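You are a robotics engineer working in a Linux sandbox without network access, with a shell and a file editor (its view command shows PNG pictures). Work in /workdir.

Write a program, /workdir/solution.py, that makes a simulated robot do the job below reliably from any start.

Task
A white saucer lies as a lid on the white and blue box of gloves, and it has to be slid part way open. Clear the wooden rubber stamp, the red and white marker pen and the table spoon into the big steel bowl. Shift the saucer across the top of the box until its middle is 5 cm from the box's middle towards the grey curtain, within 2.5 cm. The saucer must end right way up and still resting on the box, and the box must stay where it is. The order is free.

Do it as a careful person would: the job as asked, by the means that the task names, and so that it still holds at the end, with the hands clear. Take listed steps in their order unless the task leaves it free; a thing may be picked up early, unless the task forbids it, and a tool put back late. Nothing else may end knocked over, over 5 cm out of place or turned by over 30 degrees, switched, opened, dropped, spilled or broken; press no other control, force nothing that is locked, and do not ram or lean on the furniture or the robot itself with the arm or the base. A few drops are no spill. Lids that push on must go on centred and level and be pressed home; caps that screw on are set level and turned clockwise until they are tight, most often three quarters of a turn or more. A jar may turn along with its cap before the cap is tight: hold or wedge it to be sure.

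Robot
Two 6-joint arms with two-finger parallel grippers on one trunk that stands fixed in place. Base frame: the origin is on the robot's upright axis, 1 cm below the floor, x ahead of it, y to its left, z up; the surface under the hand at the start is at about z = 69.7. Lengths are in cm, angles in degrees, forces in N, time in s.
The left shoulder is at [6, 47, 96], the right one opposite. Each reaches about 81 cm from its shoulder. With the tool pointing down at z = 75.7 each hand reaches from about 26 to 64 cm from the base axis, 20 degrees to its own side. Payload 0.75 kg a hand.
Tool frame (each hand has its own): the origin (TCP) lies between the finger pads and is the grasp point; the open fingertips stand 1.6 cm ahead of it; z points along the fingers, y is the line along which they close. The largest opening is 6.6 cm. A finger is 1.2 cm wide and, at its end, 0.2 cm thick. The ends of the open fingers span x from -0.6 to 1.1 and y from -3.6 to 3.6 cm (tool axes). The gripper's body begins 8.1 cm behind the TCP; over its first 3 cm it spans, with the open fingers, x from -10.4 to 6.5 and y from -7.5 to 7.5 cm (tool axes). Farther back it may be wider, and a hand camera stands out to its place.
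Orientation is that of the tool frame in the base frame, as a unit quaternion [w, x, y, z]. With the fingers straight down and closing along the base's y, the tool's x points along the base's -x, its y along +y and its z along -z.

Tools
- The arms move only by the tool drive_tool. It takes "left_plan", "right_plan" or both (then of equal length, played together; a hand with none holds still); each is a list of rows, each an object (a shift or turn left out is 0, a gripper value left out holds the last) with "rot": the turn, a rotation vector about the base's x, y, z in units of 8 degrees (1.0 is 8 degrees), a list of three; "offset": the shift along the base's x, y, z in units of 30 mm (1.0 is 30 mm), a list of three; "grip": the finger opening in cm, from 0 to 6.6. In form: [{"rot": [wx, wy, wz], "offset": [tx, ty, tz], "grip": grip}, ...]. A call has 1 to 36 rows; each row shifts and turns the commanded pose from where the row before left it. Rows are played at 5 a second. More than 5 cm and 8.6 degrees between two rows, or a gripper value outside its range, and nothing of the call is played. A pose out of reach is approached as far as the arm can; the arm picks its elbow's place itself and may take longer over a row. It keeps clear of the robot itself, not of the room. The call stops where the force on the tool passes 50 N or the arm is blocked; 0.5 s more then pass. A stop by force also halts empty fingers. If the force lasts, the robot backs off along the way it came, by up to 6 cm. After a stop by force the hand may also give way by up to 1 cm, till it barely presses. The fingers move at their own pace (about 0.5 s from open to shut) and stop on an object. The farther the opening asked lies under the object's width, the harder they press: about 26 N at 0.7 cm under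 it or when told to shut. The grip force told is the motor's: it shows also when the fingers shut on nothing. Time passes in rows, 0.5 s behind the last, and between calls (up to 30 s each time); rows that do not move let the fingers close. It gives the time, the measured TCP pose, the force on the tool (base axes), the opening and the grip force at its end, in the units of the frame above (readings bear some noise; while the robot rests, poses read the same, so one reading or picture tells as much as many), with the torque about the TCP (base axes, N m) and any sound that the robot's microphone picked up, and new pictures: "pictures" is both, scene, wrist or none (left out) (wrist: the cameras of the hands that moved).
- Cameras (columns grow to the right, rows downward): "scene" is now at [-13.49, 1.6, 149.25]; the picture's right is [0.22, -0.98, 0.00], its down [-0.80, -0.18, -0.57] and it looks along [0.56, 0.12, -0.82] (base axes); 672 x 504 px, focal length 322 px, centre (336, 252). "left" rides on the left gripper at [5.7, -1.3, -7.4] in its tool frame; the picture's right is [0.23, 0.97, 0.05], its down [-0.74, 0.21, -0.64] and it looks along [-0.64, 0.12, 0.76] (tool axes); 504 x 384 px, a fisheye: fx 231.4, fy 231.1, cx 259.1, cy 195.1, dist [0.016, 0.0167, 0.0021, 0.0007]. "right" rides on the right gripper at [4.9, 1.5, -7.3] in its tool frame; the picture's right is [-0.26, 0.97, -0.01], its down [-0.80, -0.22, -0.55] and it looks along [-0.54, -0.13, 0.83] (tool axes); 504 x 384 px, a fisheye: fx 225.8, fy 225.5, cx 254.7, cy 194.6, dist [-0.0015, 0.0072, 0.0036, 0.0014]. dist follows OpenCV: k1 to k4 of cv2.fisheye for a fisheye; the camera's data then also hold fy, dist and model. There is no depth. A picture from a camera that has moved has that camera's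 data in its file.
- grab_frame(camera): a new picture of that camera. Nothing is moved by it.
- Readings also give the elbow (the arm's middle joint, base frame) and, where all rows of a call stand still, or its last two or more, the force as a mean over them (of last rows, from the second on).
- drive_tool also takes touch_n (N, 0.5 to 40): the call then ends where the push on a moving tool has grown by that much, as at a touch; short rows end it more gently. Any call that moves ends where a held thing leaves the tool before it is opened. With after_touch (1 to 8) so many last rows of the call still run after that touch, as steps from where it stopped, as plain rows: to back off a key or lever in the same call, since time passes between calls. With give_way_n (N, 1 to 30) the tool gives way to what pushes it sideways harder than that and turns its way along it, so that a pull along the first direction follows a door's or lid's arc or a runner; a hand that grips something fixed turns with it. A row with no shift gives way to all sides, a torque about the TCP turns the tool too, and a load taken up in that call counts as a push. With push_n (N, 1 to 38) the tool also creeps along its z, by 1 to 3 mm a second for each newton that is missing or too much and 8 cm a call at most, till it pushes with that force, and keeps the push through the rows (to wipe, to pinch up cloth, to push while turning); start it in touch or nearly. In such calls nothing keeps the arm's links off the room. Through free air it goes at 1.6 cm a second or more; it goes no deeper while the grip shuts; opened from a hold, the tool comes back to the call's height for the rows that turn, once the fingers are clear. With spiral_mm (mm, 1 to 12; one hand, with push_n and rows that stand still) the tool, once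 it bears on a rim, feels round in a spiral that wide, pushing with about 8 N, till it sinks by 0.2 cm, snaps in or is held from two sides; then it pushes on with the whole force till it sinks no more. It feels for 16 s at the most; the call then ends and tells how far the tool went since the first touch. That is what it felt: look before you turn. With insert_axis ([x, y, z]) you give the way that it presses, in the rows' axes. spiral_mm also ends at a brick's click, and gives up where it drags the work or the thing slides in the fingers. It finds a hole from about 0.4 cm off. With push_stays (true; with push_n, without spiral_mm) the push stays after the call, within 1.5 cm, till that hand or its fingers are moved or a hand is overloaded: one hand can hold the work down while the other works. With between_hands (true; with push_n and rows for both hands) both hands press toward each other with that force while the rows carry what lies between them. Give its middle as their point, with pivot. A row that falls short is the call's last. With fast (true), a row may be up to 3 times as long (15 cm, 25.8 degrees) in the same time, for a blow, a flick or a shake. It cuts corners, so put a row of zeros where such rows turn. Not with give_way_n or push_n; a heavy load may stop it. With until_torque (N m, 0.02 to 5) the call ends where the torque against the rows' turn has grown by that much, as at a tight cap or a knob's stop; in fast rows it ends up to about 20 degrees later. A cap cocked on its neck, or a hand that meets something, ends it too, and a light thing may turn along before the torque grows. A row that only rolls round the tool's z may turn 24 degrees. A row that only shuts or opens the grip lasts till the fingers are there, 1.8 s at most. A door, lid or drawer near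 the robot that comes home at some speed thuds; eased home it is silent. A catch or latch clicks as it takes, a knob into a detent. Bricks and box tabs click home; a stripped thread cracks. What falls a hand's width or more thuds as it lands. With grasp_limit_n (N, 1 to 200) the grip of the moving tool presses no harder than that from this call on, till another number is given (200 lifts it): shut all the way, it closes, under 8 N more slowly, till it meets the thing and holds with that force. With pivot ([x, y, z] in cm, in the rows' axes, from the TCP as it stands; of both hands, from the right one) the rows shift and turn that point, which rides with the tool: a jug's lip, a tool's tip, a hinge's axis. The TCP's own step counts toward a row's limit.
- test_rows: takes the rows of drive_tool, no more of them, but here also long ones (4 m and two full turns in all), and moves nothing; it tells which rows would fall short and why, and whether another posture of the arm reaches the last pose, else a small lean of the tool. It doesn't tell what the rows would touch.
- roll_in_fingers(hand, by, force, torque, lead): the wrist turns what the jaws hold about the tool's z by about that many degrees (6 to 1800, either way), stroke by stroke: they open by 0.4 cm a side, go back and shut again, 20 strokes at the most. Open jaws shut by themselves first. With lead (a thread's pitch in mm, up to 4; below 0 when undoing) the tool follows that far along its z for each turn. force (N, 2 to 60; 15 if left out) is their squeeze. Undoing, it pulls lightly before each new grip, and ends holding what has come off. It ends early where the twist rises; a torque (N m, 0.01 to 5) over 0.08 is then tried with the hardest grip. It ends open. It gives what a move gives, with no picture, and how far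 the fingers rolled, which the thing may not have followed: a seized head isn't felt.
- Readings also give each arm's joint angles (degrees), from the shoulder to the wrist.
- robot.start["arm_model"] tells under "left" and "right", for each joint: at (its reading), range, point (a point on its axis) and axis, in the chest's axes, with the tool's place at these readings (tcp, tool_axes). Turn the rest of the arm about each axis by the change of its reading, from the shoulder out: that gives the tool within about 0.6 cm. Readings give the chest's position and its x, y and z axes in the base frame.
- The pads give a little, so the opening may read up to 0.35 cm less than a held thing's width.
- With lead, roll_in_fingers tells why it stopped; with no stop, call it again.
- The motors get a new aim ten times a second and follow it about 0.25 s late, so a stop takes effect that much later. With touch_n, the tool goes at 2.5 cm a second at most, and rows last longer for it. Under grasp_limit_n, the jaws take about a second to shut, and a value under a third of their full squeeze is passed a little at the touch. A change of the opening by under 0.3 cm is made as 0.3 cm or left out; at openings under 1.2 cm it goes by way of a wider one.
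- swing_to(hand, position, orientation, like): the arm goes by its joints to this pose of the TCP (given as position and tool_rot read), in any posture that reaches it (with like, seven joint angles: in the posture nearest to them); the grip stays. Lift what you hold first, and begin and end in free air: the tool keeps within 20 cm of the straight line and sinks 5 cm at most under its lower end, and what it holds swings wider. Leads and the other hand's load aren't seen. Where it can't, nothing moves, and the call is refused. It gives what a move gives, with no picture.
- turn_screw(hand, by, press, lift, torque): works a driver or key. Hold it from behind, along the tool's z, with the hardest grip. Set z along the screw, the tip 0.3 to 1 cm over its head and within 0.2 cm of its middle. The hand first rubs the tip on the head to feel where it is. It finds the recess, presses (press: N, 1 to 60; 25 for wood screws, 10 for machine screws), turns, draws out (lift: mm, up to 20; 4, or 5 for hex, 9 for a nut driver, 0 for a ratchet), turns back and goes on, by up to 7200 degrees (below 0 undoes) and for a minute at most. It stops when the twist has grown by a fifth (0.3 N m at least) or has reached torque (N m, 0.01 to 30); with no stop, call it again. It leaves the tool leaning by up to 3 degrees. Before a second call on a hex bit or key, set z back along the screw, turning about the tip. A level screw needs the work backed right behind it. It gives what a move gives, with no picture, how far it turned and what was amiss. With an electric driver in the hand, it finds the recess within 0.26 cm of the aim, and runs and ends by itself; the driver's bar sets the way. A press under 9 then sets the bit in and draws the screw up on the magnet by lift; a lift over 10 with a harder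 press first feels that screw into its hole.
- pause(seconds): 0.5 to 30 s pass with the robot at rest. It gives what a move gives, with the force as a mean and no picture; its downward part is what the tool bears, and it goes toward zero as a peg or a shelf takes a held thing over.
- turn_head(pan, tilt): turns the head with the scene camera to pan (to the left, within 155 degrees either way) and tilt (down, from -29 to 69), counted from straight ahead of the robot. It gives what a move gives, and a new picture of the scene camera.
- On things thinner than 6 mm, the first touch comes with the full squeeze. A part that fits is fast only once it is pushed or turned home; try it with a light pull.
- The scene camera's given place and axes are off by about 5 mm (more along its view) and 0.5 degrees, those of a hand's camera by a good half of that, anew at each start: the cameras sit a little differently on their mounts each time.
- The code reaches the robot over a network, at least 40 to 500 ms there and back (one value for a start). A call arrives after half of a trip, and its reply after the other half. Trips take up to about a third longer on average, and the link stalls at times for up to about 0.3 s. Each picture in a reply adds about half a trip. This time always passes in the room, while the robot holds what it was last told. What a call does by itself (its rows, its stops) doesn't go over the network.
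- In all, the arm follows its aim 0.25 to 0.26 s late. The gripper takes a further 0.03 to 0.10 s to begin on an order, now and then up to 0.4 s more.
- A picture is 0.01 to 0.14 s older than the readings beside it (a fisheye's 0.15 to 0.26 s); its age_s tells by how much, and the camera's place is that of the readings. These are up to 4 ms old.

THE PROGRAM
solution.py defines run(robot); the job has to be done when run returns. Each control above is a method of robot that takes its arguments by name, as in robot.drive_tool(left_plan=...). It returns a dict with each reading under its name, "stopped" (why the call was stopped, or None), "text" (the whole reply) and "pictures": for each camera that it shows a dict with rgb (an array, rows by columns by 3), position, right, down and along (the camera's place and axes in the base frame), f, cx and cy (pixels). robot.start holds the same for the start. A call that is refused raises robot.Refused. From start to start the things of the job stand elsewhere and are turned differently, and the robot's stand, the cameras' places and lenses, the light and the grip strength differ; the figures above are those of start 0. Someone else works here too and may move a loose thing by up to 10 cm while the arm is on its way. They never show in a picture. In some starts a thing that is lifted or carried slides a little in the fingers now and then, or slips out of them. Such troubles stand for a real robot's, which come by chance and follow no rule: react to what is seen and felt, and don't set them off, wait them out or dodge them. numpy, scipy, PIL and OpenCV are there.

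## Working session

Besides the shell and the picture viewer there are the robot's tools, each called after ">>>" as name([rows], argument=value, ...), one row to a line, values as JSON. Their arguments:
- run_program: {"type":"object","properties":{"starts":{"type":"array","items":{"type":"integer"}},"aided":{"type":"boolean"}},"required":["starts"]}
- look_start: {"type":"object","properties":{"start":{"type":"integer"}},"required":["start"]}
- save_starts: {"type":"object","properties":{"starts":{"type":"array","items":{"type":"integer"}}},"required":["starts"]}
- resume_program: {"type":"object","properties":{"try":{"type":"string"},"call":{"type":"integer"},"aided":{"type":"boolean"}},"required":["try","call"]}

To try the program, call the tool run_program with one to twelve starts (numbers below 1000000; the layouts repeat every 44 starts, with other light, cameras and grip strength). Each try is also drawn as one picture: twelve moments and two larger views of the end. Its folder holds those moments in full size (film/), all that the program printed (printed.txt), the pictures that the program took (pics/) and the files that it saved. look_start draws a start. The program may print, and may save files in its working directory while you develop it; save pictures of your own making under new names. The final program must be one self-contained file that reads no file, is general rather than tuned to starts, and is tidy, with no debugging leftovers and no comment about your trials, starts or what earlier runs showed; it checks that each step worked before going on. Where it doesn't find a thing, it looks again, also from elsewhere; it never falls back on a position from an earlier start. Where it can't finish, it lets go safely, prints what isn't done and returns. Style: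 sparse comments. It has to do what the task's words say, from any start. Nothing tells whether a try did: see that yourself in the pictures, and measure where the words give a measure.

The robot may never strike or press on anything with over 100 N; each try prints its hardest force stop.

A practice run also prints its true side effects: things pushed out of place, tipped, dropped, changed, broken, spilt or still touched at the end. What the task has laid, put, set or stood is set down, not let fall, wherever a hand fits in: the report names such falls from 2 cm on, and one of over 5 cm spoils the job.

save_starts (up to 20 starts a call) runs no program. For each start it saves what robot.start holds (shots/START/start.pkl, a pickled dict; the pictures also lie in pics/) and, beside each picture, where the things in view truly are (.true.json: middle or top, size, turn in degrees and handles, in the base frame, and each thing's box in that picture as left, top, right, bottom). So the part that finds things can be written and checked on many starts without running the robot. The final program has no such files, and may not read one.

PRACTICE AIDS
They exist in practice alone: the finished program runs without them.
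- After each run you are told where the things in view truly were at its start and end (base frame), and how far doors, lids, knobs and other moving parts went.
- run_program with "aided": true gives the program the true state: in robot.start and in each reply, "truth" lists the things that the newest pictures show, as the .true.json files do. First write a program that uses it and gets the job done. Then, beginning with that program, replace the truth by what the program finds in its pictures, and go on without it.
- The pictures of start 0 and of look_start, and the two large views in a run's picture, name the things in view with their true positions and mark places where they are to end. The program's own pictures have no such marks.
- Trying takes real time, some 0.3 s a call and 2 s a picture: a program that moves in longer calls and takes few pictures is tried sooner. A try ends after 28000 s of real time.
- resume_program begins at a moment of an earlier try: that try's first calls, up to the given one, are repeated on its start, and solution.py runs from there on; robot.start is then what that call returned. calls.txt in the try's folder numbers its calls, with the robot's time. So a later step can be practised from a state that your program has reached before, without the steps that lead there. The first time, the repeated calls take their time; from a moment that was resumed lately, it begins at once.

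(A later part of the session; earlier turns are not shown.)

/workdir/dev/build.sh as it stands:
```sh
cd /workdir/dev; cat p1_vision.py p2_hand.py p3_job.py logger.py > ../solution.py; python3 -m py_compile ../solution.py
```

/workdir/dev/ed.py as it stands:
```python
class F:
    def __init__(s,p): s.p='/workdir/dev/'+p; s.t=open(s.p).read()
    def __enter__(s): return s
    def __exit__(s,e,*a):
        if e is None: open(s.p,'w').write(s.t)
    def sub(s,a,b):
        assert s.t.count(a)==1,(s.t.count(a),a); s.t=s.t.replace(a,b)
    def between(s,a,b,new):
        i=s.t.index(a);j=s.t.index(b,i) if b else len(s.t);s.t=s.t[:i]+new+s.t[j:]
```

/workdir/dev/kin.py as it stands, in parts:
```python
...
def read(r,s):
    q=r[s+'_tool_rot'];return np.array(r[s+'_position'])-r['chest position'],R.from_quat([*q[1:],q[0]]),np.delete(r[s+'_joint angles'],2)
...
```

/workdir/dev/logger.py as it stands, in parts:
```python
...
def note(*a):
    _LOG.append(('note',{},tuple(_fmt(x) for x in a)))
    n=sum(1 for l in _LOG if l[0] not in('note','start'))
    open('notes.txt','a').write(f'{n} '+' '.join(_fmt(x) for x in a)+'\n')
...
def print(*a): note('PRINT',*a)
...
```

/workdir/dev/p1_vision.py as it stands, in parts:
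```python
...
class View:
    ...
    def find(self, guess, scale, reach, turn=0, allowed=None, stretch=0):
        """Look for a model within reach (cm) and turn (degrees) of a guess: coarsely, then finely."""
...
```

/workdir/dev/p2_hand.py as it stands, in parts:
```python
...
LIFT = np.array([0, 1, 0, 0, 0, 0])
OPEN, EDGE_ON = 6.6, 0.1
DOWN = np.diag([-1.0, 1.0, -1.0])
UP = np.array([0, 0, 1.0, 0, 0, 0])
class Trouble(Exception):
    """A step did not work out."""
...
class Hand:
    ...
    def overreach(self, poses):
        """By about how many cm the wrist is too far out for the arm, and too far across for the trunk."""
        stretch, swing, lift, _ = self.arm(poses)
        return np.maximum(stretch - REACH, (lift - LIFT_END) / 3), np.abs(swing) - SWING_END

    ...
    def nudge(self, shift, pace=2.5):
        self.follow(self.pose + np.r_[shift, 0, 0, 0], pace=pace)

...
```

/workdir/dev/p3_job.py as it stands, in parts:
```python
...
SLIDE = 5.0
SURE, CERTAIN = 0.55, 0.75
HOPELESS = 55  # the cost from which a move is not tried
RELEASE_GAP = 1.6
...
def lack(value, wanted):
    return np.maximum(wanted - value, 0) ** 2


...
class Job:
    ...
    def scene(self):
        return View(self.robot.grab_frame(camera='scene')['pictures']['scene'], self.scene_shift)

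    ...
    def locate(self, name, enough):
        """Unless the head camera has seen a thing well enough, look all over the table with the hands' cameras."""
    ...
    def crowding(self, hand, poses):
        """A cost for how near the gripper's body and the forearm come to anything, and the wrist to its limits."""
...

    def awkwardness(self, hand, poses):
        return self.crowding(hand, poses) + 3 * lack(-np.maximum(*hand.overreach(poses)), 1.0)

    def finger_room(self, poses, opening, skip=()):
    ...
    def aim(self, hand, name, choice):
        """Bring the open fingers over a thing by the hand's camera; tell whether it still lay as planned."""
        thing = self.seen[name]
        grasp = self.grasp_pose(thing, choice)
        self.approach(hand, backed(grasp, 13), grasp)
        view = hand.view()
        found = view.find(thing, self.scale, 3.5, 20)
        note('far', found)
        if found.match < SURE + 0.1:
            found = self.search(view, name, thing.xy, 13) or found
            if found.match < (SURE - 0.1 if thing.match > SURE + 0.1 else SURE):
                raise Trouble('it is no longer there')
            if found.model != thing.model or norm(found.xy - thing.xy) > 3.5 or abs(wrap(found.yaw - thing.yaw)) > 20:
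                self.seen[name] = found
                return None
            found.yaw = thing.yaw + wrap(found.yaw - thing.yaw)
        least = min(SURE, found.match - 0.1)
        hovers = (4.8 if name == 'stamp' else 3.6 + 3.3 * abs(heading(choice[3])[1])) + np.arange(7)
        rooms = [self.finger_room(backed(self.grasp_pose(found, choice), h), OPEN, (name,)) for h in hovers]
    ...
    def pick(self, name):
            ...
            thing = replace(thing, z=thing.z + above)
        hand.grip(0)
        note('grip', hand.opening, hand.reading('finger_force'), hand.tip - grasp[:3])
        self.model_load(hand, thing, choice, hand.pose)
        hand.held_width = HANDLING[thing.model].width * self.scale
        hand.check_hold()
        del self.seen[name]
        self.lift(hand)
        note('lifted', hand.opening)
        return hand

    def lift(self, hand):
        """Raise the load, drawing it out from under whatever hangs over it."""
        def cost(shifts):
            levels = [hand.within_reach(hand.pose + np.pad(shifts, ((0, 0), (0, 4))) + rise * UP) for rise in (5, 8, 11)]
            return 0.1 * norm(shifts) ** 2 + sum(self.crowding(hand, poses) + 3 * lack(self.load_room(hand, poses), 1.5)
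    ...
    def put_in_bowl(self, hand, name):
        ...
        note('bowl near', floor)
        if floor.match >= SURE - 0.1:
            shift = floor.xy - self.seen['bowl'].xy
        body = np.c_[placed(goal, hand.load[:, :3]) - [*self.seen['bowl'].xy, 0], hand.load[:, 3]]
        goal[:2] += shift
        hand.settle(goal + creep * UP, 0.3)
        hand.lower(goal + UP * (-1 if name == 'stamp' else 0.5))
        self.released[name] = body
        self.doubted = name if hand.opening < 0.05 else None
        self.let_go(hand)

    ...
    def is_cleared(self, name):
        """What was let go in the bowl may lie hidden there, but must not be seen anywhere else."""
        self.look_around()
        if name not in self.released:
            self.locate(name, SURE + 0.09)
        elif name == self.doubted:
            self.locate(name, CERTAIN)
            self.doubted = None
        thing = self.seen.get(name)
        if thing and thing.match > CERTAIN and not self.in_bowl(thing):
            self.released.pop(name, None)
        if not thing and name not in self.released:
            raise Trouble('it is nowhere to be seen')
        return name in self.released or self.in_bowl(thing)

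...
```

```bash
cd /workdir/dev; python3 tl.py 019_start100 71 78 m | cut -c1-150 | grep -v moved; python3 tl.py 019_start100 123 147 | grep -e 'TRUE spoon' -e 'TRUE bowl' -e eased | cut -c1-120; cat > t25.py <<'E'
# rise after easing and while closing
import glob,re,numpy as np
o=[]
for p in sorted(glob.glob('/workdir/runs/01[4579]_*/notes.txt')):
    t=open(p).read()
    for m in re.finditer(r'eased (\S+) (\S+)\n\d+ down (\S+) .*\n(\d+) grip (\S+) \S+ \[(.*)\]',t):
        e=float(m[1]);r=float(m[6].split()[2])-float(m[3]);o.append((e+r,e,r,float(m[2]),p.split('/')[-2],m[4],m[5]))
o.sort()
print(len(o),np.percentile([x[0] for x in o],[5,25,50,75,90,95]).round(2))
for x in o[-12:]: print('%.2f eased %.2f closing %.2f F %.0f %s %s %s'%x)
E
python3 t25.py
```

```text
71   mv l 1 [ 0.  -0.1 -0.3] -> [27.67, -6.76, 70.34] F [-7.2, 17.4, 6.6] o 2.59 
71 step 0.38 6.60
72   mv l 1 [ 0.  -0.1 -0.3] -> [27.68, -6.76, 69.93] F [-7.4, 16.8, 8.1] o 2.59 
72 step 0.41 8.10
73   mv l 1 [-0.2  0.5 -0.8] -> [27.71, -6.83, 69.77] F [6.7, -12.6, 7.1] o 2.61 
73 step 0.16 7.10
74   mv l 1 [-0.  -0.  -0.3] -> [27.71, -6.82, 69.78] F [5.1, -9.0, 12.1] o 2.64 
74 step -0.01 12.10
75   mv l 1 [-0.  -0.  -0.3] -> [27.74, -6.81, 69.8] F [3.7, -1.4, 18.5] o 2.69 
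75 step -0.02 18.50
76   mv l 1 [ 0.2 -0.4  1.9] -> [27.67, -6.78, 70.2] F [-7.6, 16.1, 3.6] o 2.59 
76 eased 0.42 3.60
76 down 0.39 [0.03 0.08 0.39] [  27.72   -7.01   68.19 -104.69    0.21   14.62]
77   mv l 2 [0 0 0] -> [27.85, -7.16, 70.87] F [-3.7, 9.7, 4.5] o 0.0 
77       TRUE spoon [29.4, -4.2, 68.6] yaw 63.0 tilt 14 [67.3, 69.9]
77 grip 0.00 25.90 [ 0.22 -0.31  1.06]
77 lift [ 1.43 -1.4 ]
78   mv l 6 [ 1.9 -1.8  6.8] -> [29.03, -8.08, 74.76] F [-1.7, 2.5, -7.6] o 0.0 
78 lifted 0.00
78 bowl plan [  0.37  -4.85 -58.82 -15.04  -4.02] [ 34.29  10.56  73.78 -58.82 -11.23  10.79]
123       TRUE spoon [30.9, -5.0, 73.7] yaw 65.0 tilt 93 [71.8, 75.7]
124       TRUE spoon [27.5, 10.2, 93.8] yaw -158.0 tilt 97 [89.7, 97.9]
125       TRUE spoon [27.5, 10.3, 90.8] yaw -158.0 tilt 97 [86.6, 95.0]
127       TRUE spoon [32.8, 18.7, 82.0] yaw -159.0 tilt 97 [78.0, 86.0]
129       TRUE spoon [32.8, 18.6, 80.4] yaw -159.0 tilt 97 [76.4, 84.5]
130       TRUE spoon [32.8, 18.6, 80.0] yaw -159.0 tilt 97 [76.0, 84.1]
132       TRUE spoon [32.8, 18.5, 79.3] yaw -159.0 tilt 97 [75.3, 83.4]
134       TRUE spoon [32.8, 18.5, 78.7] yaw -159.0 tilt 97 [74.7, 82.8]
135       TRUE spoon [32.8, 18.5, 78.3] yaw -159.0 tilt 97 [74.3, 82.4]
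137       TRUE spoon [32.8, 18.5, 77.7] yaw -159.0 tilt 97 [73.6, 81.8]
138       TRUE spoon [32.8, 18.5, 77.3] yaw -159.0 tilt 97 [73.3, 81.4]
140       TRUE spoon [32.8, 18.5, 76.7] yaw -159.0 tilt 97 [72.6, 80.8]
141       TRUE spoon [32.8, 18.5, 76.3] yaw -159.0 tilt 97 [72.2, 80.4]
142       TRUE spoon [32.8, 18.5, 75.9] yaw -159.0 tilt 97 [71.8, 80.0]
144       TRUE spoon [32.8, 18.5, 75.2] yaw -159.0 tilt 97 [71.1, 79.3]
146       TRUE spoon [35.4, 16.4, 72.3] yaw -135.0 tilt 27 [67.6, 77.0]
118 [-0.05 -0.01  0.02  0.05  0.17  0.31]
0.18 eased 0.17 closing 0.01 F 1 017_start100 279 0.00
0.20 eased 0.14 closing 0.06 F 0 014_start44 177 0.00
0.21 eased 0.21 closing 0.00 F 2 014_start49 107 1.51
0.27 eased 0.18 closing 0.09 F 1 017_start91 106 1.50
0.28 eased 0.28 closing 0.00 F 0 015_start44 114 1.87
0.31 eased 0.12 closing 0.19 F -2 014_start47 123 1.61
0.34 eased 0.16 closing 0.18 F 4 017_start100 356 0.00
0.39 eased -0.01 closing 0.40 F 0 015_start44 71 2.21
0.44 eased 0.14 closing 0.30 F -1 014_start56 96 1.75
0.46 eased 0.31 closing 0.15 F 5 017_start100 305 0.00
0.51 eased 0.18 closing 0.33 F 3 017_start100 256 0.00
1.09 eased 0.42 closing 0.67 F 4 019_start100 77 0.00
```

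```bash
cd /workdir/dev; cat > tj.py <<'E'
import pickle,sys,numpy as np
L=pickle.load(open('/workdir/runs/'+sys.argv[1]+'/log.pkl','rb'));n=0
for name,k,r in L:
    if name=='note':continue
    if name!='start':n+=1
    if int(sys.argv[2])<=n<=int(sys.argv[3]) and name=='drive_tool':
        s='left' if 'left_plan' in k else 'right';rows=k[s+'_plan']
        print(n,(3*np.sum([x.get('offset',[0,0,0]) for x in rows],0)).round(1),(8*np.sum([x.get('rot',[0,0,0]) for x in rows],0)).round(1),r[s+'_joint angles'],r[s+'_position'][2],r[s+'_contact_force'],[l[:150] for l in r['text'].split('\n') if 'reach' in l or 'short' in l or 'clear' in l])
E
python3 tj.py 019_start100 71 77; python3 tj.py 017_start100 299 305; python3 tj.py 014_start56 92 96;  python3 tj.py 015_start44 67 71
```

```text
71 [ 0.  -0.1 -0.3] [ 0. -0. -0.] [66.0, 58.4, 0.0, 66.1, 9.0, 42.7, -44.7] 70.34 [-7.2, 17.4, 6.6] []
72 [ 0.  -0.1 -0.3] [ 0. -0. -0.] [66.0, 59.0, 0.0, 65.8, 9.0, 42.5, -44.7] 69.93 [-7.4, 16.8, 8.1] []
73 [-0.2  0.5 -0.8] [ 0.3  0.1 -0.2] [65.9, 58.8, 0.0, 66.8, 9.3, 40.8, -44.9] 69.77 [6.7, -12.6, 7.1] []
74 [-0.  -0.  -0.3] [-0.9 -0.4  0.1] [65.9, 58.5, 0.0, 67.4, 9.5, 39.9, -45.5] 69.78 [5.1, -9.0, 12.1] []
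75 [-0.  -0.  -0.3] [-1.  -0.4  0.1] [65.9, 58.1, 0.0, 68.5, 9.8, 38.5, -46.1] 69.8 [3.7, -1.4, 18.5] []
76 [ 0.2 -0.4  1.9] [ 0.8  0.3 -0.1] [65.9, 58.0, 0.0, 67.5, 9.6, 40.6, -45.6] 70.2 [-7.6, 16.1, 3.6] []
77 [0 0 0] [0 0 0] [65.9, 57.6, 0.0, 66.7, 9.4, 41.2, -45.3] 70.87 [-3.7, 9.7, 4.5] []
299 [ 0.1 -0.  -0.3] [-0.  -0.1 -0. ] [69.4, 58.4, 0.0, 69.0, -30.1, 50.7, 99.5] 70.16 [-2.8, 5.4, 5.8] []
300 [ 0.1 -0.  -0.3] [-0.  -0.1 -0. ] [69.3, 58.9, 0.0, 69.0, -30.2, 50.3, 99.6] 69.7 [-2.5, 6.6, 5.9] []
301 [-0.1  0.5 -0.7] [ 0.4 -0.  -0.1] [69.4, 58.9, 0.0, 69.5, -31.1, 49.5, 99.9] 69.49 [2.7, -14.2, 7.2] []
302 [ 0.1  0.  -0.3] [-0.8 -0.5 -0.2] [69.6, 58.7, 0.0, 70.1, -32.1, 48.8, 101.0] 69.5 [0.9, -11.5, 11.3] []
303 [ 0.1  0.  -0.3] [-0.8 -0.6 -0.2] [69.6, 58.3, 0.0, 71.2, -33.1, 47.5, 102.2] 69.51 [-4.4, -3.5, 18.8] []
304 [-0.  -0.5  1.8] [0.4 0.6 0.4] [69.3, 58.2, 0.0, 70.2, -31.2, 49.0, 100.2] 69.81 [-6.1, 16.8, 5.1] []
305 [0 0 0] [0 0 0] [69.3, 58.2, 0.0, 69.9, -31.0, 49.3, 100.1] 69.96 [-2.9, 6.1, 4.3] []
92 [ 0.   0.  -0.3] [ 0. -0. -0.] [36.8, 57.2, 0.0, 55.4, 1.3, 63.6, -44.7] 75.83 [-18.5, -13.8, 7.2] []
93 [ 0.   0.  -0.3] [ 0. -0. -0.] [36.8, 57.2, 0.0, 55.3, 1.3, 63.6, -44.7] 75.8 [-18.9, -13.8, 10.7] []
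94 [-0.4 -0.3 -0.8] [-0.3  0.3 -0. ] [36.8, 57.0, 0.0, 55.9, 1.3, 62.5, -44.7] 75.72 [3.2, 2.5, 14.1] []
95 [0.7 0.5 2.7] [ 0.9 -1.3  0. ] [36.8, 57.0, 0.0, 55.5, 1.3, 63.5, -44.8] 75.94 [-12.5, -10.6, -1.1] []
96 [0 0 0] [0 0 0] [36.8, 57.0, 0.0, 54.9, 1.3, 64.0, -44.8] 76.24 [-15.3, -12.3, 0.8] []
67 [ 0.  -0.1 -0.3] [-1.3 -0.7  0.1] [60.4, 58.8, 0.0, 55.9, 9.9, 29.0, -21.5] 77.93 [8.1, -11.5, 7.1] []
68 [ 0.  -0.1 -0.3] [-1.4 -0.7  0.1] [60.5, 58.6, 0.0, 57.2, 10.7, 25.9, -21.7] 77.98 [9.0, -14.9, 8.6] []
69 [ 0.  -0.1 -0.3] [-1.6 -0.8  0.1] [60.5, 58.3, 0.0, 58.6, 12.2, 22.8, -22.9] 78.07 [6.2, -11.7, 10.4] []
70 [0.  0.1 2.4] [ 3.2  1.6 -0.2] [60.5, 58.3, 0.0, 56.4, 9.4, 30.2, -21.6] 78.01 [-6.4, 9.6, 0.5] []
71 [0 0 0] [0 0 0] [60.5, 58.0, 0.0, 56.1, 9.5, 30.6, -20.8] 78.41 [-4.5, 7.2, 4.2] []
```

```bash
cd /workdir/dev; python3 - <<'E'
from ed import F
with F('p3_job.py') as f:
    f.sub('''    def awkwardness(self, hand, poses):
        return self.crowding(hand, poses) + 3 * lack(-np.maximum(*hand.overreach(poses)), 1.0)''','''    def awkwardness(self, hand, poses):
        """Crowding, and the lack of reach to spare for feeling the way down."""
        return self.crowding(hand, poses) + 3.5 * lack(-np.maximum(*hand.overreach(poses - 1.3 * UP)), 0.9)''')
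    f.sub('''        note('lifted', hand.opening)
''','''        note('lifted', hand.opening)
        if hand.opening < SHUT:
            hand.nudge(10 * UP[:3], pace=1.5)
            if self.scene().find(thing, self.scale, 3, 50).match > CLEAR:
                hand.held_width = None
                raise Trouble('the fingers missed it')
''')
    f.sub("if hand.opening < 0.05 else None","if hand.opening < SHUT else None")
    f.sub("SURE, CERTAIN = 0.55, 0.75\n","SURE, CLEAR, CERTAIN = 0.55, 0.65, 0.75  # how well a model matches\n")
    f.sub("self.locate(name, SURE + 0.09)","self.locate(name, CLEAR)")
    f.sub("        if found.match < SURE + 0.1:\n","        if found.match < CLEAR:\n")
    f.sub("thing.match > SURE + 0.1 else SURE","thing.match > CLEAR else SURE")
with F('p2_hand.py') as f:
    f.sub("OPEN, EDGE_ON = 6.6, 0.1\n","OPEN, EDGE_ON, SHUT = 6.6, 0.1, 0.05\n")
E
sh build.sh
```

```text
(no output)
```

>>> run_program(starts=[88,100,101,105,135,136,139,141,147,151], aided=true)

```text
start 88: the program ran to its end; ended at 279 s after 165 calls; force stops 0; side effects: none; picture: runs/021_start88/film.png
truly, at the start (base frame, cm): rubber stamp middle [37.7, -10.2, 80.3], turned 1.0 degrees; mixing bowl top [40.8, 14.9, 70.1], turned -9.0 degrees; marker pen middle [45.8, -9.3, 76.8], turned 91.0 degrees; spoon middle [29.5, -10.0, 76.8], turned -83.0 degrees; saucer middle [37.7, -9.3, 76.8], turned 1.0 degrees; box of nitrile gloves middle [37.7, -9.3, 72.8], turned 1.0 degrees; mixed cracker bag middle [46.3, -26.7, 87.7], turned -109.0 degrees; mixed cracker bag middle [50.4, -26.7, 88.2], turned -171.0 degrees; mixed cracker bag middle [50.3, -32.2, 87.8], turned -93.0 degrees; mixed cracker bag middle [44.6, -33.1, 85.5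], turned -76.0 degrees; mixed cracker bag middle [50.3, -35.4, 88.6], turned 155.0 degrees; mixed cracker bag middle [52.9, -22.4, 85.6], turned -166.0 degrees; mixed cracker bag middle [45.6, -27.3, 82.2], turned -122.0 degrees; mixed cracker bag middle [47.3, -29.6, 83.0], turned -78.0 degrees; mixed cracker bag middle [58.4, -28.4, 90.0], turned 1.0 degrees; mixed cracker bag middle [56.2, -26.2, 86.0], turned 18.0 degrees
truly, at the end (base frame, cm): rubber stamp middle [42.5, 15.1, 73.8], turned 42.0 degrees; mixing bowl top [40.8, 14.8, 70.1], turned -8.0 degrees; marker pen middle [38.5, 14.3, 72.4], turned -66.0 degrees; spoon middle [39.9, 14.9, 74.4], turned -40.0 degrees; saucer middle [42.0, -8.9, 76.8], turned 3.0 degrees; box of nitrile gloves middle [37.7, -9.3, 72.8], turned 1.0 degrees; mixed cracker bag middle [44.6, -33.1, 85.5], turned -76.0 degrees; mixed cracker bag middle [50.3, -35.4, 88.6], turned 155.0 degrees; mixed cracker bag middle [50.3, -32.2, 87.8], turned -93.0 degrees; mixed cracker bag middle [46.3, -26.7, 87.7], turned -109.0 degrees; mixed cracker bag middle [49.0, -38.8, 84.3], turned -40.0 degrees; mixed cracker bag middle [47.3, -29.6, 83.0], turned -78.0 degrees; mixed cracker bag middle [50.4, -26.7, 88.2], turned -171.0 degrees; mixed cracker bag middle [55.2, -39.8, 86.8], turned 61.0 degrees; mixed cracker bag middle [55.0, -34.2, 87.5], turned 4.0 degrees; mixed cracker bag middle [45.6, -27.3, 82.2], turned -122.0 degrees
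truly, parts that move: sealer arm turns from -22 (shut) to 0 (open) degrees: -22 at the start, -22 to -22 on the way, -22 at the end; sealer timer dial turns from -120 (shut) to 120 (open) degrees: -85.7 at the start, -85.7 to -85.7 on the way, -85.7 at the end

start 100: the program ran to its end; ended at 514 s after 267 calls; force stops 0; side effects: none; picture: runs/021_start100/film.png
truly, at the start (base frame, cm): rubber stamp middle [43.7, -16.0, 78.1], turned -4.0 degrees; mixing bowl top [33.9, 14.3, 68.1], turned -96.0 degrees; marker pen middle [51.6, -15.9, 74.8], turned 86.0 degrees; spoon middle [35.9, -14.7, 74.7], turned 86.0 degrees; saucer middle [43.8, -15.3, 74.8], turned -4.0 degrees; box of nitrile gloves middle [43.8, -15.3, 70.8], turned -4.0 degrees; mixed cracker bag middle [45.9, -30.8, 85.3], turned -114.0 degrees; steel mixing bowl middle [33.9, 14.3, 73.6], turned -96.0 degrees; mixed cracker bag middle [49.8, -31.2, 85.8], turned -175.0 degrees; mixed cracker bag middle [49.1, -36.6, 85.3], turned -96.0 degrees; mixed cracker bag middle [43.7, -36.9, 83.2], turned -81.0 degrees; mixed cracker bag middle [52.6, -27.3, 83.2], turned -171.0 degrees; mixed cracker bag middle [49.0, -39.6, 86.2], turned 150.0 degrees; mixed cracker bag middle [45.1, -31.4, 80.0], turned -127.0 degrees; mixed cracker bag middle [46.6, -33.8, 80.8], turned -83.0 degrees; mixed cracker bag middle [56.1, -34.5, 88.1], turned 2.0 degrees
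truly, at the end (base frame, cm): rubber stamp middle [35.6, 14.2, 71.8], turned -84.0 degrees; mixing bowl top [33.7, 14.5, 68.1], turned -96.0 degrees; marker pen middle [33.4, 14.9, 69.9], turned -89.0 degrees; spoon middle [32.8, 17.0, 72.7], turned -108.0 degrees; saucer middle [48.6, -15.5, 74.8], turned -8.0 degrees; box of nitrile gloves middle [43.8, -15.2, 70.8], turned -4.0 degrees; mixed cracker bag middle [49.0, -39.6, 86.2], turned 150.0 degrees; mixed cracker bag middle [43.7, -36.9, 83.2], turned -81.0 degrees; mixed cracker bag middle [49.1, -36.6, 85.3], turned -96.0 degrees; mixed cracker bag middle [45.9, -30.8, 85.3], turned -114.0 degrees; mixed cracker bag middle [47.5, -42.9, 82.0], turned -44.0 degrees; mixed cracker bag middle [49.8, -31.2, 85.8], turned -175.0 degrees; mixed cracker bag middle [46.6, -33.8, 80.8], turned -83.0 degrees; mixed cracker bag middle [53.5, -44.4, 84.5], turned 57.0 degrees; mixed cracker bag middle [53.7, -38.8, 85.1], turned 0.0 degrees; mixed cracker bag middle [56.1, -34.5, 88.1], turned 2.0 degrees
truly, parts that move: sealer timer dial turns from -120 (shut) to 120 (open) degrees: -85.7 at the start, -85.7 to -85.7 on the way, -85.7 at the end; sealer arm turns from -22 (shut) to 0 (open) degrees: -22 at the start, -22 to -22 on the way, -22 at the end

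start 101: the program ran to its end; ended at 479 s after 264 calls; force stops 0; side effects: none; picture: runs/021_start101/film.png
truly, at the start (base frame, cm): rubber stamp middle [39.1, -19.8, 80.1], turned -7.0 degrees; mixing bowl top [46.3, 5.9, 69.7], turned 5.0 degrees; marker pen middle [47.4, -19.9, 76.6], turned 83.0 degrees; spoon middle [30.3, -18.4, 76.4], turned 85.0 degrees; saucer middle [39.2, -18.9, 76.6], turned -7.0 degrees; box of nitrile gloves middle [39.2, -18.9, 72.5], turned -7.0 degrees; mixed cracker bag middle [45.7, -35.9, 87.6], turned -117.0 degrees; mixed cracker bag middle [49.8, -36.5, 88.1], turned -178.0 degrees; mixed cracker bag middle [43.2, -42.1, 85.4], turned -83.0 degrees; mixed cracker bag middle [49.1, -42.0, 87.8], turned -102.0 degrees; mixed cracker bag middle [48.6, -45.2, 88.5], turned 146.0 degrees; mixed cracker bag middle [44.9, -36.5, 82.0], turned -130.0 degrees; mixed cracker bag middle [46.3, -39.0, 82.9], turned -85.0 degrees; mixed cracker bag middle [52.9, -32.5, 85.5], turned -174.0 degrees; mixed cracker bag middle [49.7, -41.6, 85.7], turned 145.0 degrees; mixed cracker bag middle [56.3, -40.2, 90.5], turned -3.0 degrees
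truly, at the end (base frame, cm): rubber stamp middle [46.6, 7.3, 73.5], turned -119.0 degrees; mixing bowl top [46.2, 5.9, 69.7], turned 5.0 degrees; marker pen middle [45.9, 5.5, 72.0], turned 133.0 degrees; spoon middle [45.4, 5.1, 74.1], turned 94.0 degrees; saucer middle [44.0, -19.2, 76.6], turned -6.0 degrees; box of nitrile gloves middle [39.2, -18.9, 72.5], turned -7.0 degrees; mixed cracker bag middle [43.2, -42.1, 85.4], turned -83.0 degrees; mixed cracker bag middle [45.7, -35.9, 87.6], turned -117.0 degrees; mixed cracker bag middle [48.6, -45.2, 88.5], turned 146.0 degrees; mixed cracker bag middle [49.1, -42.0, 87.8], turned -102.0 degrees; mixed cracker bag middle [49.8, -36.5, 88.1], turned -178.0 degrees; mixed cracker bag middle [46.3, -39.0, 82.9], turned -85.0 degrees; mixed cracker bag middle [46.8, -48.5, 84.1], turned -47.0 degrees; mixed cracker bag middle [44.9, -36.5, 82.0], turned -130.0 degrees; mixed cracker bag middle [53.5, -44.6, 87.4], turned -3.0 degrees; mixed cracker bag middle [56.3, -40.2, 90.5], turned -3.0 degrees
truly, parts that move: sealer timer dial turns from -120 (shut) to 120 (open) degrees: -85.7 at the start, -85.7 to -85.7 on the way, -85.7 at the end; sealer arm turns from -22 (shut) to 0 (open) degrees: -22 at the start, -22 to -22 on the way, -22 at the end

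start 105: the program ran to its end; ended at 308 s after 165 calls; force stops 0; side effects: none; picture: runs/021_start105/film.png
truly, at the start (base frame, cm): rubber stamp middle [32.2, -11.9, 80.1], turned 0.0 degrees; mixing bowl top [50.0, 10.0, 69.7], turned -102.0 degrees; marker pen middle [40.5, -11.1, 76.6], turned 90.0 degrees; spoon middle [23.4, -9.8, 76.4], turned -86.0 degrees; saucer middle [32.2, -11.0, 76.6], turned 0.0 degrees; box of nitrile gloves middle [32.2, -11.0, 72.5], turned 0.0 degrees; mixed cracker bag middle [51.3, -36.4, 88.6], turned 153.0 degrees; mixed cracker bag middle [51.3, -33.2, 87.7], turned -93.0 degrees; mixed cracker bag middle [58.3, -30.5, 90.7], turned 6.0 degrees; mixed cracker bag middle [45.6, -34.0, 85.4], turned -77.0 degrees; mixed cracker bag middle [47.4, -27.4, 87.6], turned -110.0 degrees; mixed cracker bag middle [56.1, -35.3, 87.5], turned 2.0 degrees; mixed cracker bag middle [51.7, -27.6, 88.2], turned -171.0 degrees; mixed cracker bag middle [52.1, -32.7, 85.8], turned 152.0 degrees; mixed cracker bag middle [56.3, -41.1, 86.9], turned 60.0 degrees; mixed cracker bag middle [50.0, -39.9, 84.2], turned -41.0 degrees
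truly, at the end (base frame, cm): rubber stamp middle [52.6, 8.8, 73.5], turned 14.0 degrees; mixing bowl top [50.6, 10.3, 69.7], turned -102.0 degrees; marker pen middle [49.6, 11.7, 71.6], turned -178.0 degrees; spoon middle [50.0, 13.2, 74.3], turned -103.0 degrees; saucer middle [37.0, -11.4, 76.6], turned -5.0 degrees; box of nitrile gloves middle [32.2, -11.2, 72.5], turned -1.0 degrees; mixed cracker bag middle [45.6, -34.0, 85.4], turned -77.0 degrees; mixed cracker bag middle [51.3, -36.4, 88.6], turned 153.0 degrees; mixed cracker bag middle [51.3, -33.2, 87.7], turned -93.0 degrees; mixed cracker bag middle [47.4, -27.4, 87.6], turned -110.0 degrees; mixed cracker bag middle [50.0, -39.9, 84.2], turned -41.0 degrees; mixed cracker bag middle [48.4, -30.5, 82.9], turned -79.0 degrees; mixed cracker bag middle [52.1, -32.7, 85.8], turned 152.0 degrees; mixed cracker bag middle [51.7, -27.6, 88.2], turned -171.0 degrees; mixed cracker bag middle [56.3, -41.1, 86.9], turned 60.0 degrees; mixed cracker bag middle [46.7, -28.1, 82.1], turned -123.0 degrees
truly, parts that move: sealer arm turns from -22 (shut) to 0 (open) degrees: -22 at the start, -22 to -22 on the way, -22 at the end; sealer timer dial turns from -120 (shut) to 120 (open) degrees: -85.7 at the start, -85.7 to -85.7 on the way, -85.7 at the end

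start 135: the program ran to its end; ended at 476 s after 282 calls; force stops 0; side effects: none; picture: runs/021_start135/film.png
truly, at the start (base frame, cm): rubber stamp middle [51.3, -13.7, 80.0], turned -1.0 degrees; mixing bowl top [42.7, 11.9, 69.5], turned -20.0 degrees; marker pen middle [59.6, -13.1, 76.4], turned 89.0 degrees; spoon middle [42.7, -14.0, 76.3], turned -80.0 degrees; saucer middle [51.3, -12.9, 76.4], turned -1.0 degrees; box of nitrile gloves middle [51.3, -12.9, 72.3], turned -1.0 degrees; steel mixing bowl middle [42.7, 11.9, 75.2], turned -20.0 degrees; mixed cracker bag middle [47.6, -30.7, 87.4], turned -111.0 degrees; mixed cracker bag middle [51.8, -31.0, 88.0], turned -173.0 degrees; mixed cracker bag middle [45.6, -37.2, 85.2], turned -78.0 degrees; mixed cracker bag middle [46.8, -31.4, 81.9], turned -124.0 degrees; mixed cracker bag middle [54.4, -26.7, 85.3], turned -168.0 degrees; mixed cracker bag middle [51.4, -36.5, 87.5], turned -96.0 degrees; mixed cracker bag middle [48.5, -33.7, 82.7], turned -80.0 degrees; mixed cracker bag middle [51.4, -39.7, 88.3], turned 151.0 degrees; mixed cracker bag middle [58.5, -34.0, 90.3], turned 3.0 degrees
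truly, at the end (base frame, cm): rubber stamp middle [44.5, 11.3, 73.3], turned -77.0 degrees; mixing bowl top [42.6, 11.8, 69.5], turned -19.0 degrees; marker pen middle [40.2, 11.8, 71.6], turned 123.0 degrees; spoon middle [42.3, 13.4, 73.9], turned -79.0 degrees; saucer middle [56.4, -13.1, 76.4], turned 0.0 degrees; box of nitrile gloves middle [51.7, -12.8, 72.3], turned -2.0 degrees; mixed cracker bag middle [45.6, -37.2, 85.2], turned -78.0 degrees; mixed cracker bag middle [51.4, -39.7, 88.3], turned 151.0 degrees; mixed cracker bag middle [47.6, -30.7, 87.4], turned -111.0 degrees; mixed cracker bag middle [51.4, -36.5, 87.5], turned -96.0 degrees; mixed cracker bag middle [49.9, -43.2, 84.0], turned -42.0 degrees; mixed cracker bag middle [51.8, -30.9, 88.0], turned -173.0 degrees; mixed cracker bag middle [48.5, -33.7, 82.7], turned -80.0 degrees; mixed cracker bag middle [52.1, -36.1, 85.5], turned 151.0 degrees; mixed cracker bag middle [46.8, -31.4, 81.9], turned -124.0 degrees; mixed cracker bag middle [56.2, -44.5, 86.6], turned 59.0 degrees
truly, parts that move: sealer timer dial turns from -120 (shut) to 120 (open) degrees: -85.7 at the start, -85.7 to -85.7 on the way, -85.7 at the end; sealer arm turns from -22 (shut) to 0 (open) degrees: -22 at the start, -22 to -22 on the way, -22 at the end

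start 136: the program ran to its end; ended at 470 s after 250 calls; force stops 0; side effects: none; picture: runs/021_start136/film.png
truly, at the start (base frame, cm): rubber stamp middle [51.7, -5.4, 85.6], turned -5.0 degrees; mixing bowl top [46.2, 18.2, 74.6], turned -3.0 degrees; marker pen middle [60.4, -5.4, 81.9], turned 85.0 degrees; spoon middle [42.5, -4.4, 81.8], turned -85.0 degrees; saucer middle [51.7, -4.6, 81.9], turned -5.0 degrees; box of nitrile gloves middle [51.7, -4.6, 77.6], turned -5.0 degrees; mixed cracker bag middle [48.1, -28.1, 93.5], turned -115.0 degrees; mixed cracker bag middle [52.5, -28.6, 94.1], turned -176.0 degrees; mixed cracker bag middle [47.2, -28.7, 87.7], turned -128.0 degrees; mixed cracker bag middle [55.5, -24.2, 91.3], turned -172.0 degrees; mixed cracker bag middle [45.6, -34.8, 91.2], turned -81.0 degrees; mixed cracker bag middle [48.8, -31.3, 88.5], turned -83.0 degrees; mixed cracker bag middle [51.6, -34.4, 93.5], turned -96.0 degrees; mixed cracker bag middle [53.2, -24.8, 85.2], turned -147.0 degrees; mixed cracker bag middle [51.5, -37.8, 94.4], turned 149.0 degrees; mixed cracker bag middle [58.7, -28.7, 91.7], turned 13.0 degrees
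truly, at the end (base frame, cm): rubber stamp middle [47.7, 19.2, 78.6], turned 21.0 degrees; mixing bowl top [46.1, 18.6, 74.6], turned -2.0 degrees; marker pen middle [43.2, 19.3, 77.2], turned 46.0 degrees; spoon middle [44.5, 20.7, 79.2], turned -60.0 degrees; saucer middle [56.6, -5.1, 81.9], turned -2.0 degrees; box of nitrile gloves middle [51.7, -4.6, 77.6], turned -5.0 degrees; mixed cracker bag middle [45.6, -34.8, 91.2], turned -81.0 degrees; mixed cracker bag middle [51.5, -37.8, 94.4], turned 149.0 degrees; mixed cracker bag middle [51.6, -34.4, 93.5], turned -96.0 degrees; mixed cracker bag middle [48.1, -28.1, 93.5], turned -115.0 degrees; mixed cracker bag middle [49.7, -41.4, 89.9], turned -45.0 degrees; mixed cracker bag middle [48.8, -31.3, 88.5], turned -83.0 degrees; mixed cracker bag middle [47.2, -28.7, 87.7], turned -128.0 degrees; mixed cracker bag middle [46.7, -36.2, 84.5], turned -88.0 degrees; mixed cracker bag middle [52.5, -28.6, 94.1], turned -176.0 degrees; mixed cracker bag middle [56.2, -43.1, 92.7], turned 55.0 degrees
truly, parts that move: sealer arm turns from -22 (shut) to 0 (open) degrees: -22 at the start, -22 to -22 on the way, -22 at the end; sealer timer dial turns from -120 (shut) to 120 (open) degrees: -85.7 at the start, -85.7 to -85.7 on the way, -85.7 at the end

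start 139: the program ran to its end; ended at 403 s after 220 calls; force stops 0; side effects: none; picture: runs/021_start139/film.png
truly, at the start (base frame, cm): rubber stamp middle [40.9, -11.7, 85.7], turned -5.0 degrees; mixing bowl top [44.8, 11.7, 74.6], turned -7.0 degrees; marker pen middle [49.7, -11.5, 81.9], turned 85.0 degrees; spoon middle [31.8, -10.8, 81.8], turned -96.0 degrees; saucer middle [40.9, -10.8, 81.9], turned -5.0 degrees; box of nitrile gloves middle [40.9, -10.8, 77.6], turned -5.0 degrees; mixed cracker bag middle [45.3, -34.5, 93.6], turned -114.0 degrees; mixed cracker bag middle [49.6, -35.0, 94.2], turned -177.0 degrees; mixed cracker bag middle [42.9, -41.3, 91.3], turned -81.0 degrees; mixed cracker bag middle [49.0, -40.9, 93.7], turned -98.0 degrees; mixed cracker bag middle [44.5, -35.2, 87.7], turned -128.0 degrees; mixed cracker bag middle [52.8, -30.7, 91.3], turned -171.0 degrees; mixed cracker bag middle [46.2, -37.8, 88.6], turned -83.0 degrees; mixed cracker bag middle [48.8, -44.3, 94.6], turned 149.0 degrees; mixed cracker bag middle [49.9, -40.5, 91.6], turned 148.0 degrees; mixed cracker bag middle [56.0, -35.1, 91.8], turned 13.0 degrees
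truly, at the end (base frame, cm): rubber stamp middle [47.1, 10.8, 78.6], turned 75.0 degrees; mixing bowl top [44.8, 11.7, 74.6], turned -7.0 degrees; marker pen middle [44.0, 10.4, 76.7], turned 102.0 degrees; spoon middle [46.5, 12.8, 79.2], turned -147.0 degrees; saucer middle [46.0, -11.0, 81.9], turned -4.0 degrees; box of nitrile gloves middle [41.0, -10.9, 77.6], turned -4.0 degrees; mixed cracker bag middle [42.9, -41.3, 91.3], turned -81.0 degrees; mixed cracker bag middle [45.3, -34.5, 93.6], turned -114.0 degrees; mixed cracker bag middle [48.8, -44.3, 94.6], turned 149.0 degrees; mixed cracker bag middle [49.0, -40.9, 93.7], turned -98.0 degrees; mixed cracker bag middle [49.6, -35.0, 94.2], turned -177.0 degrees; mixed cracker bag middle [46.2, -37.8, 88.6], turned -83.0 degrees; mixed cracker bag middle [44.5, -35.2, 87.7], turned -128.0 degrees; mixed cracker bag middle [47.1, -48.0, 90.0], turned -45.0 degrees; mixed cracker bag middle [49.9, -40.5, 91.6], turned 148.0 degrees; mixed cracker bag middle [44.0, -42.8, 84.6], turned -88.0 degrees
truly, parts that move: sealer timer dial turns from -120 (shut) to 120 (open) degrees: -85.7 at the start, -85.7 to -85.7 on the way, -85.7 at the end; sealer arm turns from -22 (shut) to 0 (open) degrees: -22 at the start, -22 to -22 on the way, -22 at the end

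start 141: the program ran to its end; ended at 439 s after 226 calls; force stops 0; side effects: none; picture: runs/021_start141/film.png
truly, at the start (base frame, cm): rubber stamp middle [33.6, -13.9, 85.7], turned 0.0 degrees; mixing bowl top [46.9, 14.9, 74.6], turned -10.0 degrees; marker pen middle [42.4, -13.0, 81.9], turned 90.0 degrees; spoon middle [24.8, -13.0, 81.8], turned -90.0 degrees; saucer middle [33.6, -13.0, 81.9], turned 0.0 degrees; box of nitrile gloves middle [33.6, -13.0, 77.6], turned 0.0 degrees; mixed cracker bag middle [52.4, -31.8, 93.6], turned -110.0 degrees; steel mixing bowl middle [46.9, 14.9, 80.6], turned -10.0 degrees; mixed cracker bag middle [56.7, -31.9, 94.2], turned -172.0 degrees; mixed cracker bag middle [51.5, -32.5, 87.7], turned -123.0 degrees; mixed cracker bag middle [50.4, -38.7, 91.3], turned -76.0 degrees; mixed cracker bag middle [59.4, -27.3, 91.4], turned -167.0 degrees; mixed cracker bag middle [53.4, -35.0, 88.6], turned -79.0 degrees; mixed cracker bag middle [56.7, -37.9, 93.8], turned -96.0 degrees; mixed cracker bag middle [56.6, -41.3, 94.6], turned 152.0 degrees; mixed cracker bag middle [57.2, -28.0, 85.2], turned -142.0 degrees
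truly, at the end (base frame, cm): rubber stamp middle [49.2, 14.5, 78.6], turned -165.0 degrees; mixing bowl top [46.9, 14.9, 74.6], turned -10.0 degrees; marker pen middle [45.2, 15.8, 76.8], turned 24.0 degrees; spoon middle [47.7, 17.1, 79.2], turned -110.0 degrees; saucer middle [38.2, -13.0, 81.9], turned 2.0 degrees; box of nitrile gloves middle [33.6, -13.0, 77.6], turned 0.0 degrees; mixed cracker bag middle [50.4, -38.7, 91.3], turned -76.0 degrees; mixed cracker bag middle [52.4, -31.8, 93.6], turned -110.0 degrees; mixed cracker bag middle [56.6, -41.3, 94.6], turned 152.0 degrees; mixed cracker bag middle [56.7, -37.9, 93.8], turned -96.0 degrees; mixed cracker bag middle [53.4, -35.0, 88.6], turned -79.0 degrees; mixed cracker bag middle [51.5, -32.5, 87.7], turned -123.0 degrees; mixed cracker bag middle [55.1, -45.0, 90.0], turned -40.0 degrees; mixed cracker bag middle [56.7, -31.9, 94.2], turned -172.0 degrees; mixed cracker bag middle [51.6, -40.1, 84.5], turned -83.0 degrees; mixed cracker bag middle [61.6, -40.0, 93.4], turned 4.0 degrees
truly, parts that move: sealer timer dial turns from -120 (shut) to 120 (open) degrees: -85.7 at the start, -85.7 to -85.7 on the way, -85.7 at the end; sealer arm turns from -22 (shut) to 0 (open) degrees: -22 at the start, -22 to -22 on the way, -22 at the end

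start 147: the program ran to its end; ended at 498 s after 270 calls; force stops 0; side effects: none; picture: runs/021_start147/film.png
truly, at the start (base frame, cm): rubber stamp middle [53.8, -8.2, 85.1], turned -4.0 degrees; mixing bowl top [44.6, 17.7, 74.0], turned -18.0 degrees; marker pen middle [62.7, -8.0, 81.4], turned 86.0 degrees; spoon middle [45.2, -7.3, 81.3], turned -91.0 degrees; saucer middle [53.9, -7.4, 81.4], turned -4.0 degrees; box of nitrile gloves middle [53.9, -7.4, 77.0], turned -4.0 degrees; mixed cracker bag middle [47.4, -29.3, 93.1], turned -114.0 degrees; mixed cracker bag middle [51.7, -29.7, 93.7], turned -176.0 degrees; mixed cracker bag middle [44.9, -36.0, 90.8], turned -81.0 degrees; mixed cracker bag middle [46.5, -29.9, 87.2], turned -127.0 degrees; mixed cracker bag middle [51.2, -35.6, 93.3], turned -100.0 degrees; mixed cracker bag middle [54.7, -25.2, 90.8], turned -171.0 degrees; mixed cracker bag middle [48.2, -32.5, 88.1], turned -83.0 degrees; mixed cracker bag middle [50.9, -39.0, 94.1], turned 148.0 degrees; mixed cracker bag middle [51.9, -35.2, 91.1], turned 148.0 degrees; steel mixing bowl middle [44.6, 17.7, 80.1], turned -18.0 degrees
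truly, at the end (base frame, cm): rubber stamp middle [44.6, 17.8, 78.1], turned 53.0 degrees; mixing bowl top [43.7, 17.8, 74.0], turned -19.0 degrees; marker pen middle [41.6, 17.7, 76.2], turned 58.0 degrees; spoon middle [41.7, 17.0, 78.8], turned -29.0 degrees; saucer middle [59.9, -7.6, 81.4], turned -2.0 degrees; box of nitrile gloves middle [54.9, -7.2, 77.0], turned -4.0 degrees; mixed cracker bag middle [44.9, -36.0, 90.8], turned -81.0 degrees; mixed cracker bag middle [50.9, -39.0, 94.1], turned 148.0 degrees; mixed cracker bag middle [51.2, -35.6, 93.3], turned -100.0 degrees; mixed cracker bag middle [47.4, -29.3, 93.1], turned -114.0 degrees; mixed cracker bag middle [49.2, -42.7, 89.5], turned -44.0 degrees; mixed cracker bag middle [48.2, -32.5, 88.1], turned -83.0 degrees; mixed cracker bag middle [51.9, -35.2, 91.1], turned 148.0 degrees; mixed cracker bag middle [51.7, -29.7, 93.7], turned -176.0 degrees; mixed cracker bag middle [46.5, -29.9, 87.2], turned -127.0 degrees; mixed cracker bag middle [46.0, -37.5, 84.0], turned -87.0 degrees
truly, parts that move: sealer arm turns from -22 (shut) to 0 (open) degrees: -22 at the start, -22 to -22 on the way, -22 at the end; sealer timer dial turns from -120 (shut) to 120 (open) degrees: -85.7 at the start, -85.7 to -85.7 on the way, -85.7 at the end

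start 151: the program ran to its end; ended at 407 s after 236 calls; force stops 0; side effects: none; picture: runs/021_start151/film.png
truly, at the start (base frame, cm): rubber stamp middle [47.4, -6.9, 77.7], turned -4.0 degrees; mixing bowl top [42.3, 16.8, 67.7], turned -7.0 degrees; marker pen middle [55.3, -6.7, 74.3], turned 86.0 degrees; spoon middle [38.9, -6.4, 74.2], turned -96.0 degrees; saucer middle [47.4, -6.1, 74.3], turned -4.0 degrees; box of nitrile gloves middle [47.4, -6.1, 70.4], turned -4.0 degrees; mixed cracker bag middle [43.8, -23.6, 84.9], turned -114.0 degrees; mixed cracker bag middle [47.8, -24.0, 85.4], turned -175.0 degrees; mixed cracker bag middle [41.6, -29.7, 82.8], turned -81.0 degrees; mixed cracker bag middle [47.1, -29.4, 84.9], turned -96.0 degrees; mixed cracker bag middle [43.1, -24.2, 79.6], turned -127.0 degrees; mixed cracker bag middle [47.0, -32.4, 85.9], turned 150.0 degrees; mixed cracker bag middle [50.6, -20.0, 82.9], turned -171.0 degrees; mixed cracker bag middle [44.6, -26.5, 80.4], turned -82.0 degrees; mixed cracker bag middle [53.6, -24.0, 83.3], turned 13.0 degrees; mixed cracker bag middle [55.6, -26.5, 87.0], turned -7.0 degrees
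truly, at the end (base frame, cm): rubber stamp middle [44.8, 16.4, 71.3], turned -80.0 degrees; mixing bowl top [42.3, 16.8, 67.7], turned -7.0 degrees; marker pen middle [41.6, 16.0, 69.4], turned -99.0 degrees; spoon middle [42.0, 14.7, 72.2], turned 154.0 degrees; saucer middle [52.3, -7.0, 74.3], turned -1.0 degrees; box of nitrile gloves middle [47.4, -6.1, 70.4], turned -4.0 degrees; mixed cracker bag middle [47.0, -32.4, 85.9], turned 150.0 degrees; mixed cracker bag middle [41.6, -29.7, 82.8], turned -81.0 degrees; mixed cracker bag middle [47.1, -29.4, 84.9], turned -96.0 degrees; mixed cracker bag middle [45.5, -35.7, 81.7], turned -44.0 degrees; mixed cracker bag middle [51.5, -37.2, 84.2], turned 56.0 degrees; mixed cracker bag middle [43.8, -23.6, 84.9], turned -114.0 degrees; mixed cracker bag middle [51.6, -31.6, 84.7], turned -1.0 degrees; mixed cracker bag middle [47.8, -24.0, 85.4], turned -175.0 degrees; mixed cracker bag middle [44.6, -26.5, 80.4], turned -82.0 degrees; mixed cracker bag middle [42.6, -31.0, 76.7], turned -87.0 degrees
truly, parts that move: sealer arm turns from -22 (shut) to 0 (open) degrees: -22 at the start, -22 to -22 on the way, -22 at the end; sealer timer dial turns from -120 (shut) to 120 (open) degrees: -85.7 at the start, -85.7 to -85.7 on the way, -85.7 at the end
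```

```bash
cd /workdir/dev; python3 ev.py '021_*' | sed 's/PRINT //g; s/plan //g' | sed -E 's/\| [0-9]+ way \[[^]]*\] //g'
```

```text
== 021_start88 TRUE 1.00 69.7 | 20 stamp l  | 42 *bowl [0.9,0.3,0.6] t9 | 46 *stamp [-2.1,-0.2,-0.7] t0 | 46 *bowl [-0.9,-0.4,-0.6] t0 | 51 marker l | 84 *marker [-0.4,0.5,-1.6] t10 | 89 spoon l  | 131 *spoon [-0.2,0.2,-0.7] t11 | 165 Done.
== 021_start100 TRUE 0.98 67.8 | 20 stamp r  | 46 stamp l  | 80 marker r | 117 marker l | 149 *marker [0.5,-0.3,-1.1] t46 | 150 *marker [3.6,-1.6,-1.8] t136 | 154 spoon r  | 186 *spoon [-0.2,0.0,-0.9] t0 | 191 spoon l  | 233 *spoon [0.3,0.7,-1.8] t73 | 267 Done.
== 021_start101 TRUE 1.02 69.3 | 22 stamp r  | 48 stamp l  | 82 marker r | 120 marker l | 150 *marker [0.6,1.7,-2.9] t108 | 155 spoon r  | 193 spoon l  | 233 *spoon [3.1,-1.4,-2.3] t15 | 264 Done.
== 021_start105 TRUE 1.02 69.3 | 23 stamp l  | 50 *bowl [0.6,-0.2,0.0] t0 | 57 marker l | 85 *bowl [0.3,0.8,0.0] t0 | 86 *stamp [0.7,0.9,0.0] t0 | 88 *marker [0.7,-1.4,-1.1] t10 | 93 spoon l  | 133 *stamp [-0.6,-0.5,0.0] t0 | 134 *spoon [0.3,-0.1,-0.6] t65 | 165 Done.
== 021_start135 TRUE 1.02 69.1 | 21 stamp r  | 48 stamp l  | 92 marker r | 101 *saucer [0.2,0.0,0.3] t8 | 103 *saucer [0.2,0.0,0.6] t22 | 108 *saucer [-0.3,-0.1,-0.3] t13 | 109 *saucer [-0.3,0.0,-0.6] t0 | 127 marker l | 157 *marker [0.4,0.5,-0.7] t56 | 158 *marker [1.0,0.4,-0.3] t73 | 166 spoon r  | 186 *box [0.4,0.1,0.0] t0 | 200 *spoon [-0.1,0.0,-0.1] t17 | 205 spoon l  | 245 *spoon [-0.7,1.1,-1.9] t36 | 282 Done.
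== 021_start136 TRUE 1.07 74.2 | 17 stamp r  | 45 stamp l  | 76 marker r | 115 marker l | 134 STOP stopped in row 5 (left hand): the held thing left the tool; the commanded pose is now the measu | 134 marker: it is not in the fingers | 138 marker l | 169 *marker [0.1,0.5,-1.3] t40 | 174 spoon l  | 215 *spoon [-0.4,0.7,-0.4] t27 | 250 Done.
== 021_start139 TRUE 1.08 74.2 | 21 stamp r  | 47 stamp l  | 78 marker r | 115 marker l | 153 spoon l  | 188 *marker [1.0,0.4,-0.4] t28 | 188 *spoon [1.9,0.9,-3.0] t22 | 220 Done.
== 021_start141 TRUE 1.08 74.1 | 21 stamp r  | 46 stamp l  | 78 marker r | 116 marker l | 145 *marker [1.5,-0.4,-2.6] t34 | 150 spoon l  | 193 *spoon [0.0,0.5,-0.8] t24 | 217 *saucer [1.1,0.1,0.1] t2 | 226 Done.
== 021_start147 TRUE 1.08 73.6 | 21 stamp r  | 51 stamp l  | 84 marker r | 121 marker l | 153 *marker [1.4,1.4,-3.0] t37 | 158 spoon r  | 173 *box [0.3,0.1,0.0] t0 | 176 *saucer [0.9,0.0,0.0] t0 | 176 *box [0.7,0.1,0.0] t0 | 195 spoon l  | 232 *bowl [-0.6,0.0,0.0] t0 | 235 *spoon [0.2,0.5,-0.4] t29 | 270 Done.
== 021_start151 TRUE 0.98 67.3 | 20 stamp r  | 46 stamp l  | 86 marker r | 95 *saucer [0.2,0.0,0.3] t8 | 97 *saucer [0.2,-0.1,0.5] t18 | 99 *saucer [0.3,0.0,0.2] t25 | 101 *saucer [-0.3,-0.1,-0.3] t18 | 103 *saucer [-0.5,-0.1,-0.4] t7 | 104 *saucer [-0.2,-0.1,-0.3] t0 | 122 marker l | 155 *bowl [-0.4,-0.7,0.4] t7 | 157 *stamp [0.6,0.2,-0.7] t0 | 157 *marker [0.9,0.7,-0.5] t61 | 157 *bowl [0.4,0.7,-0.4] t0 | 158 *marker [2.6,-0.2,-0.8] t169 | 162 spoon l  | 236 Done.
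```

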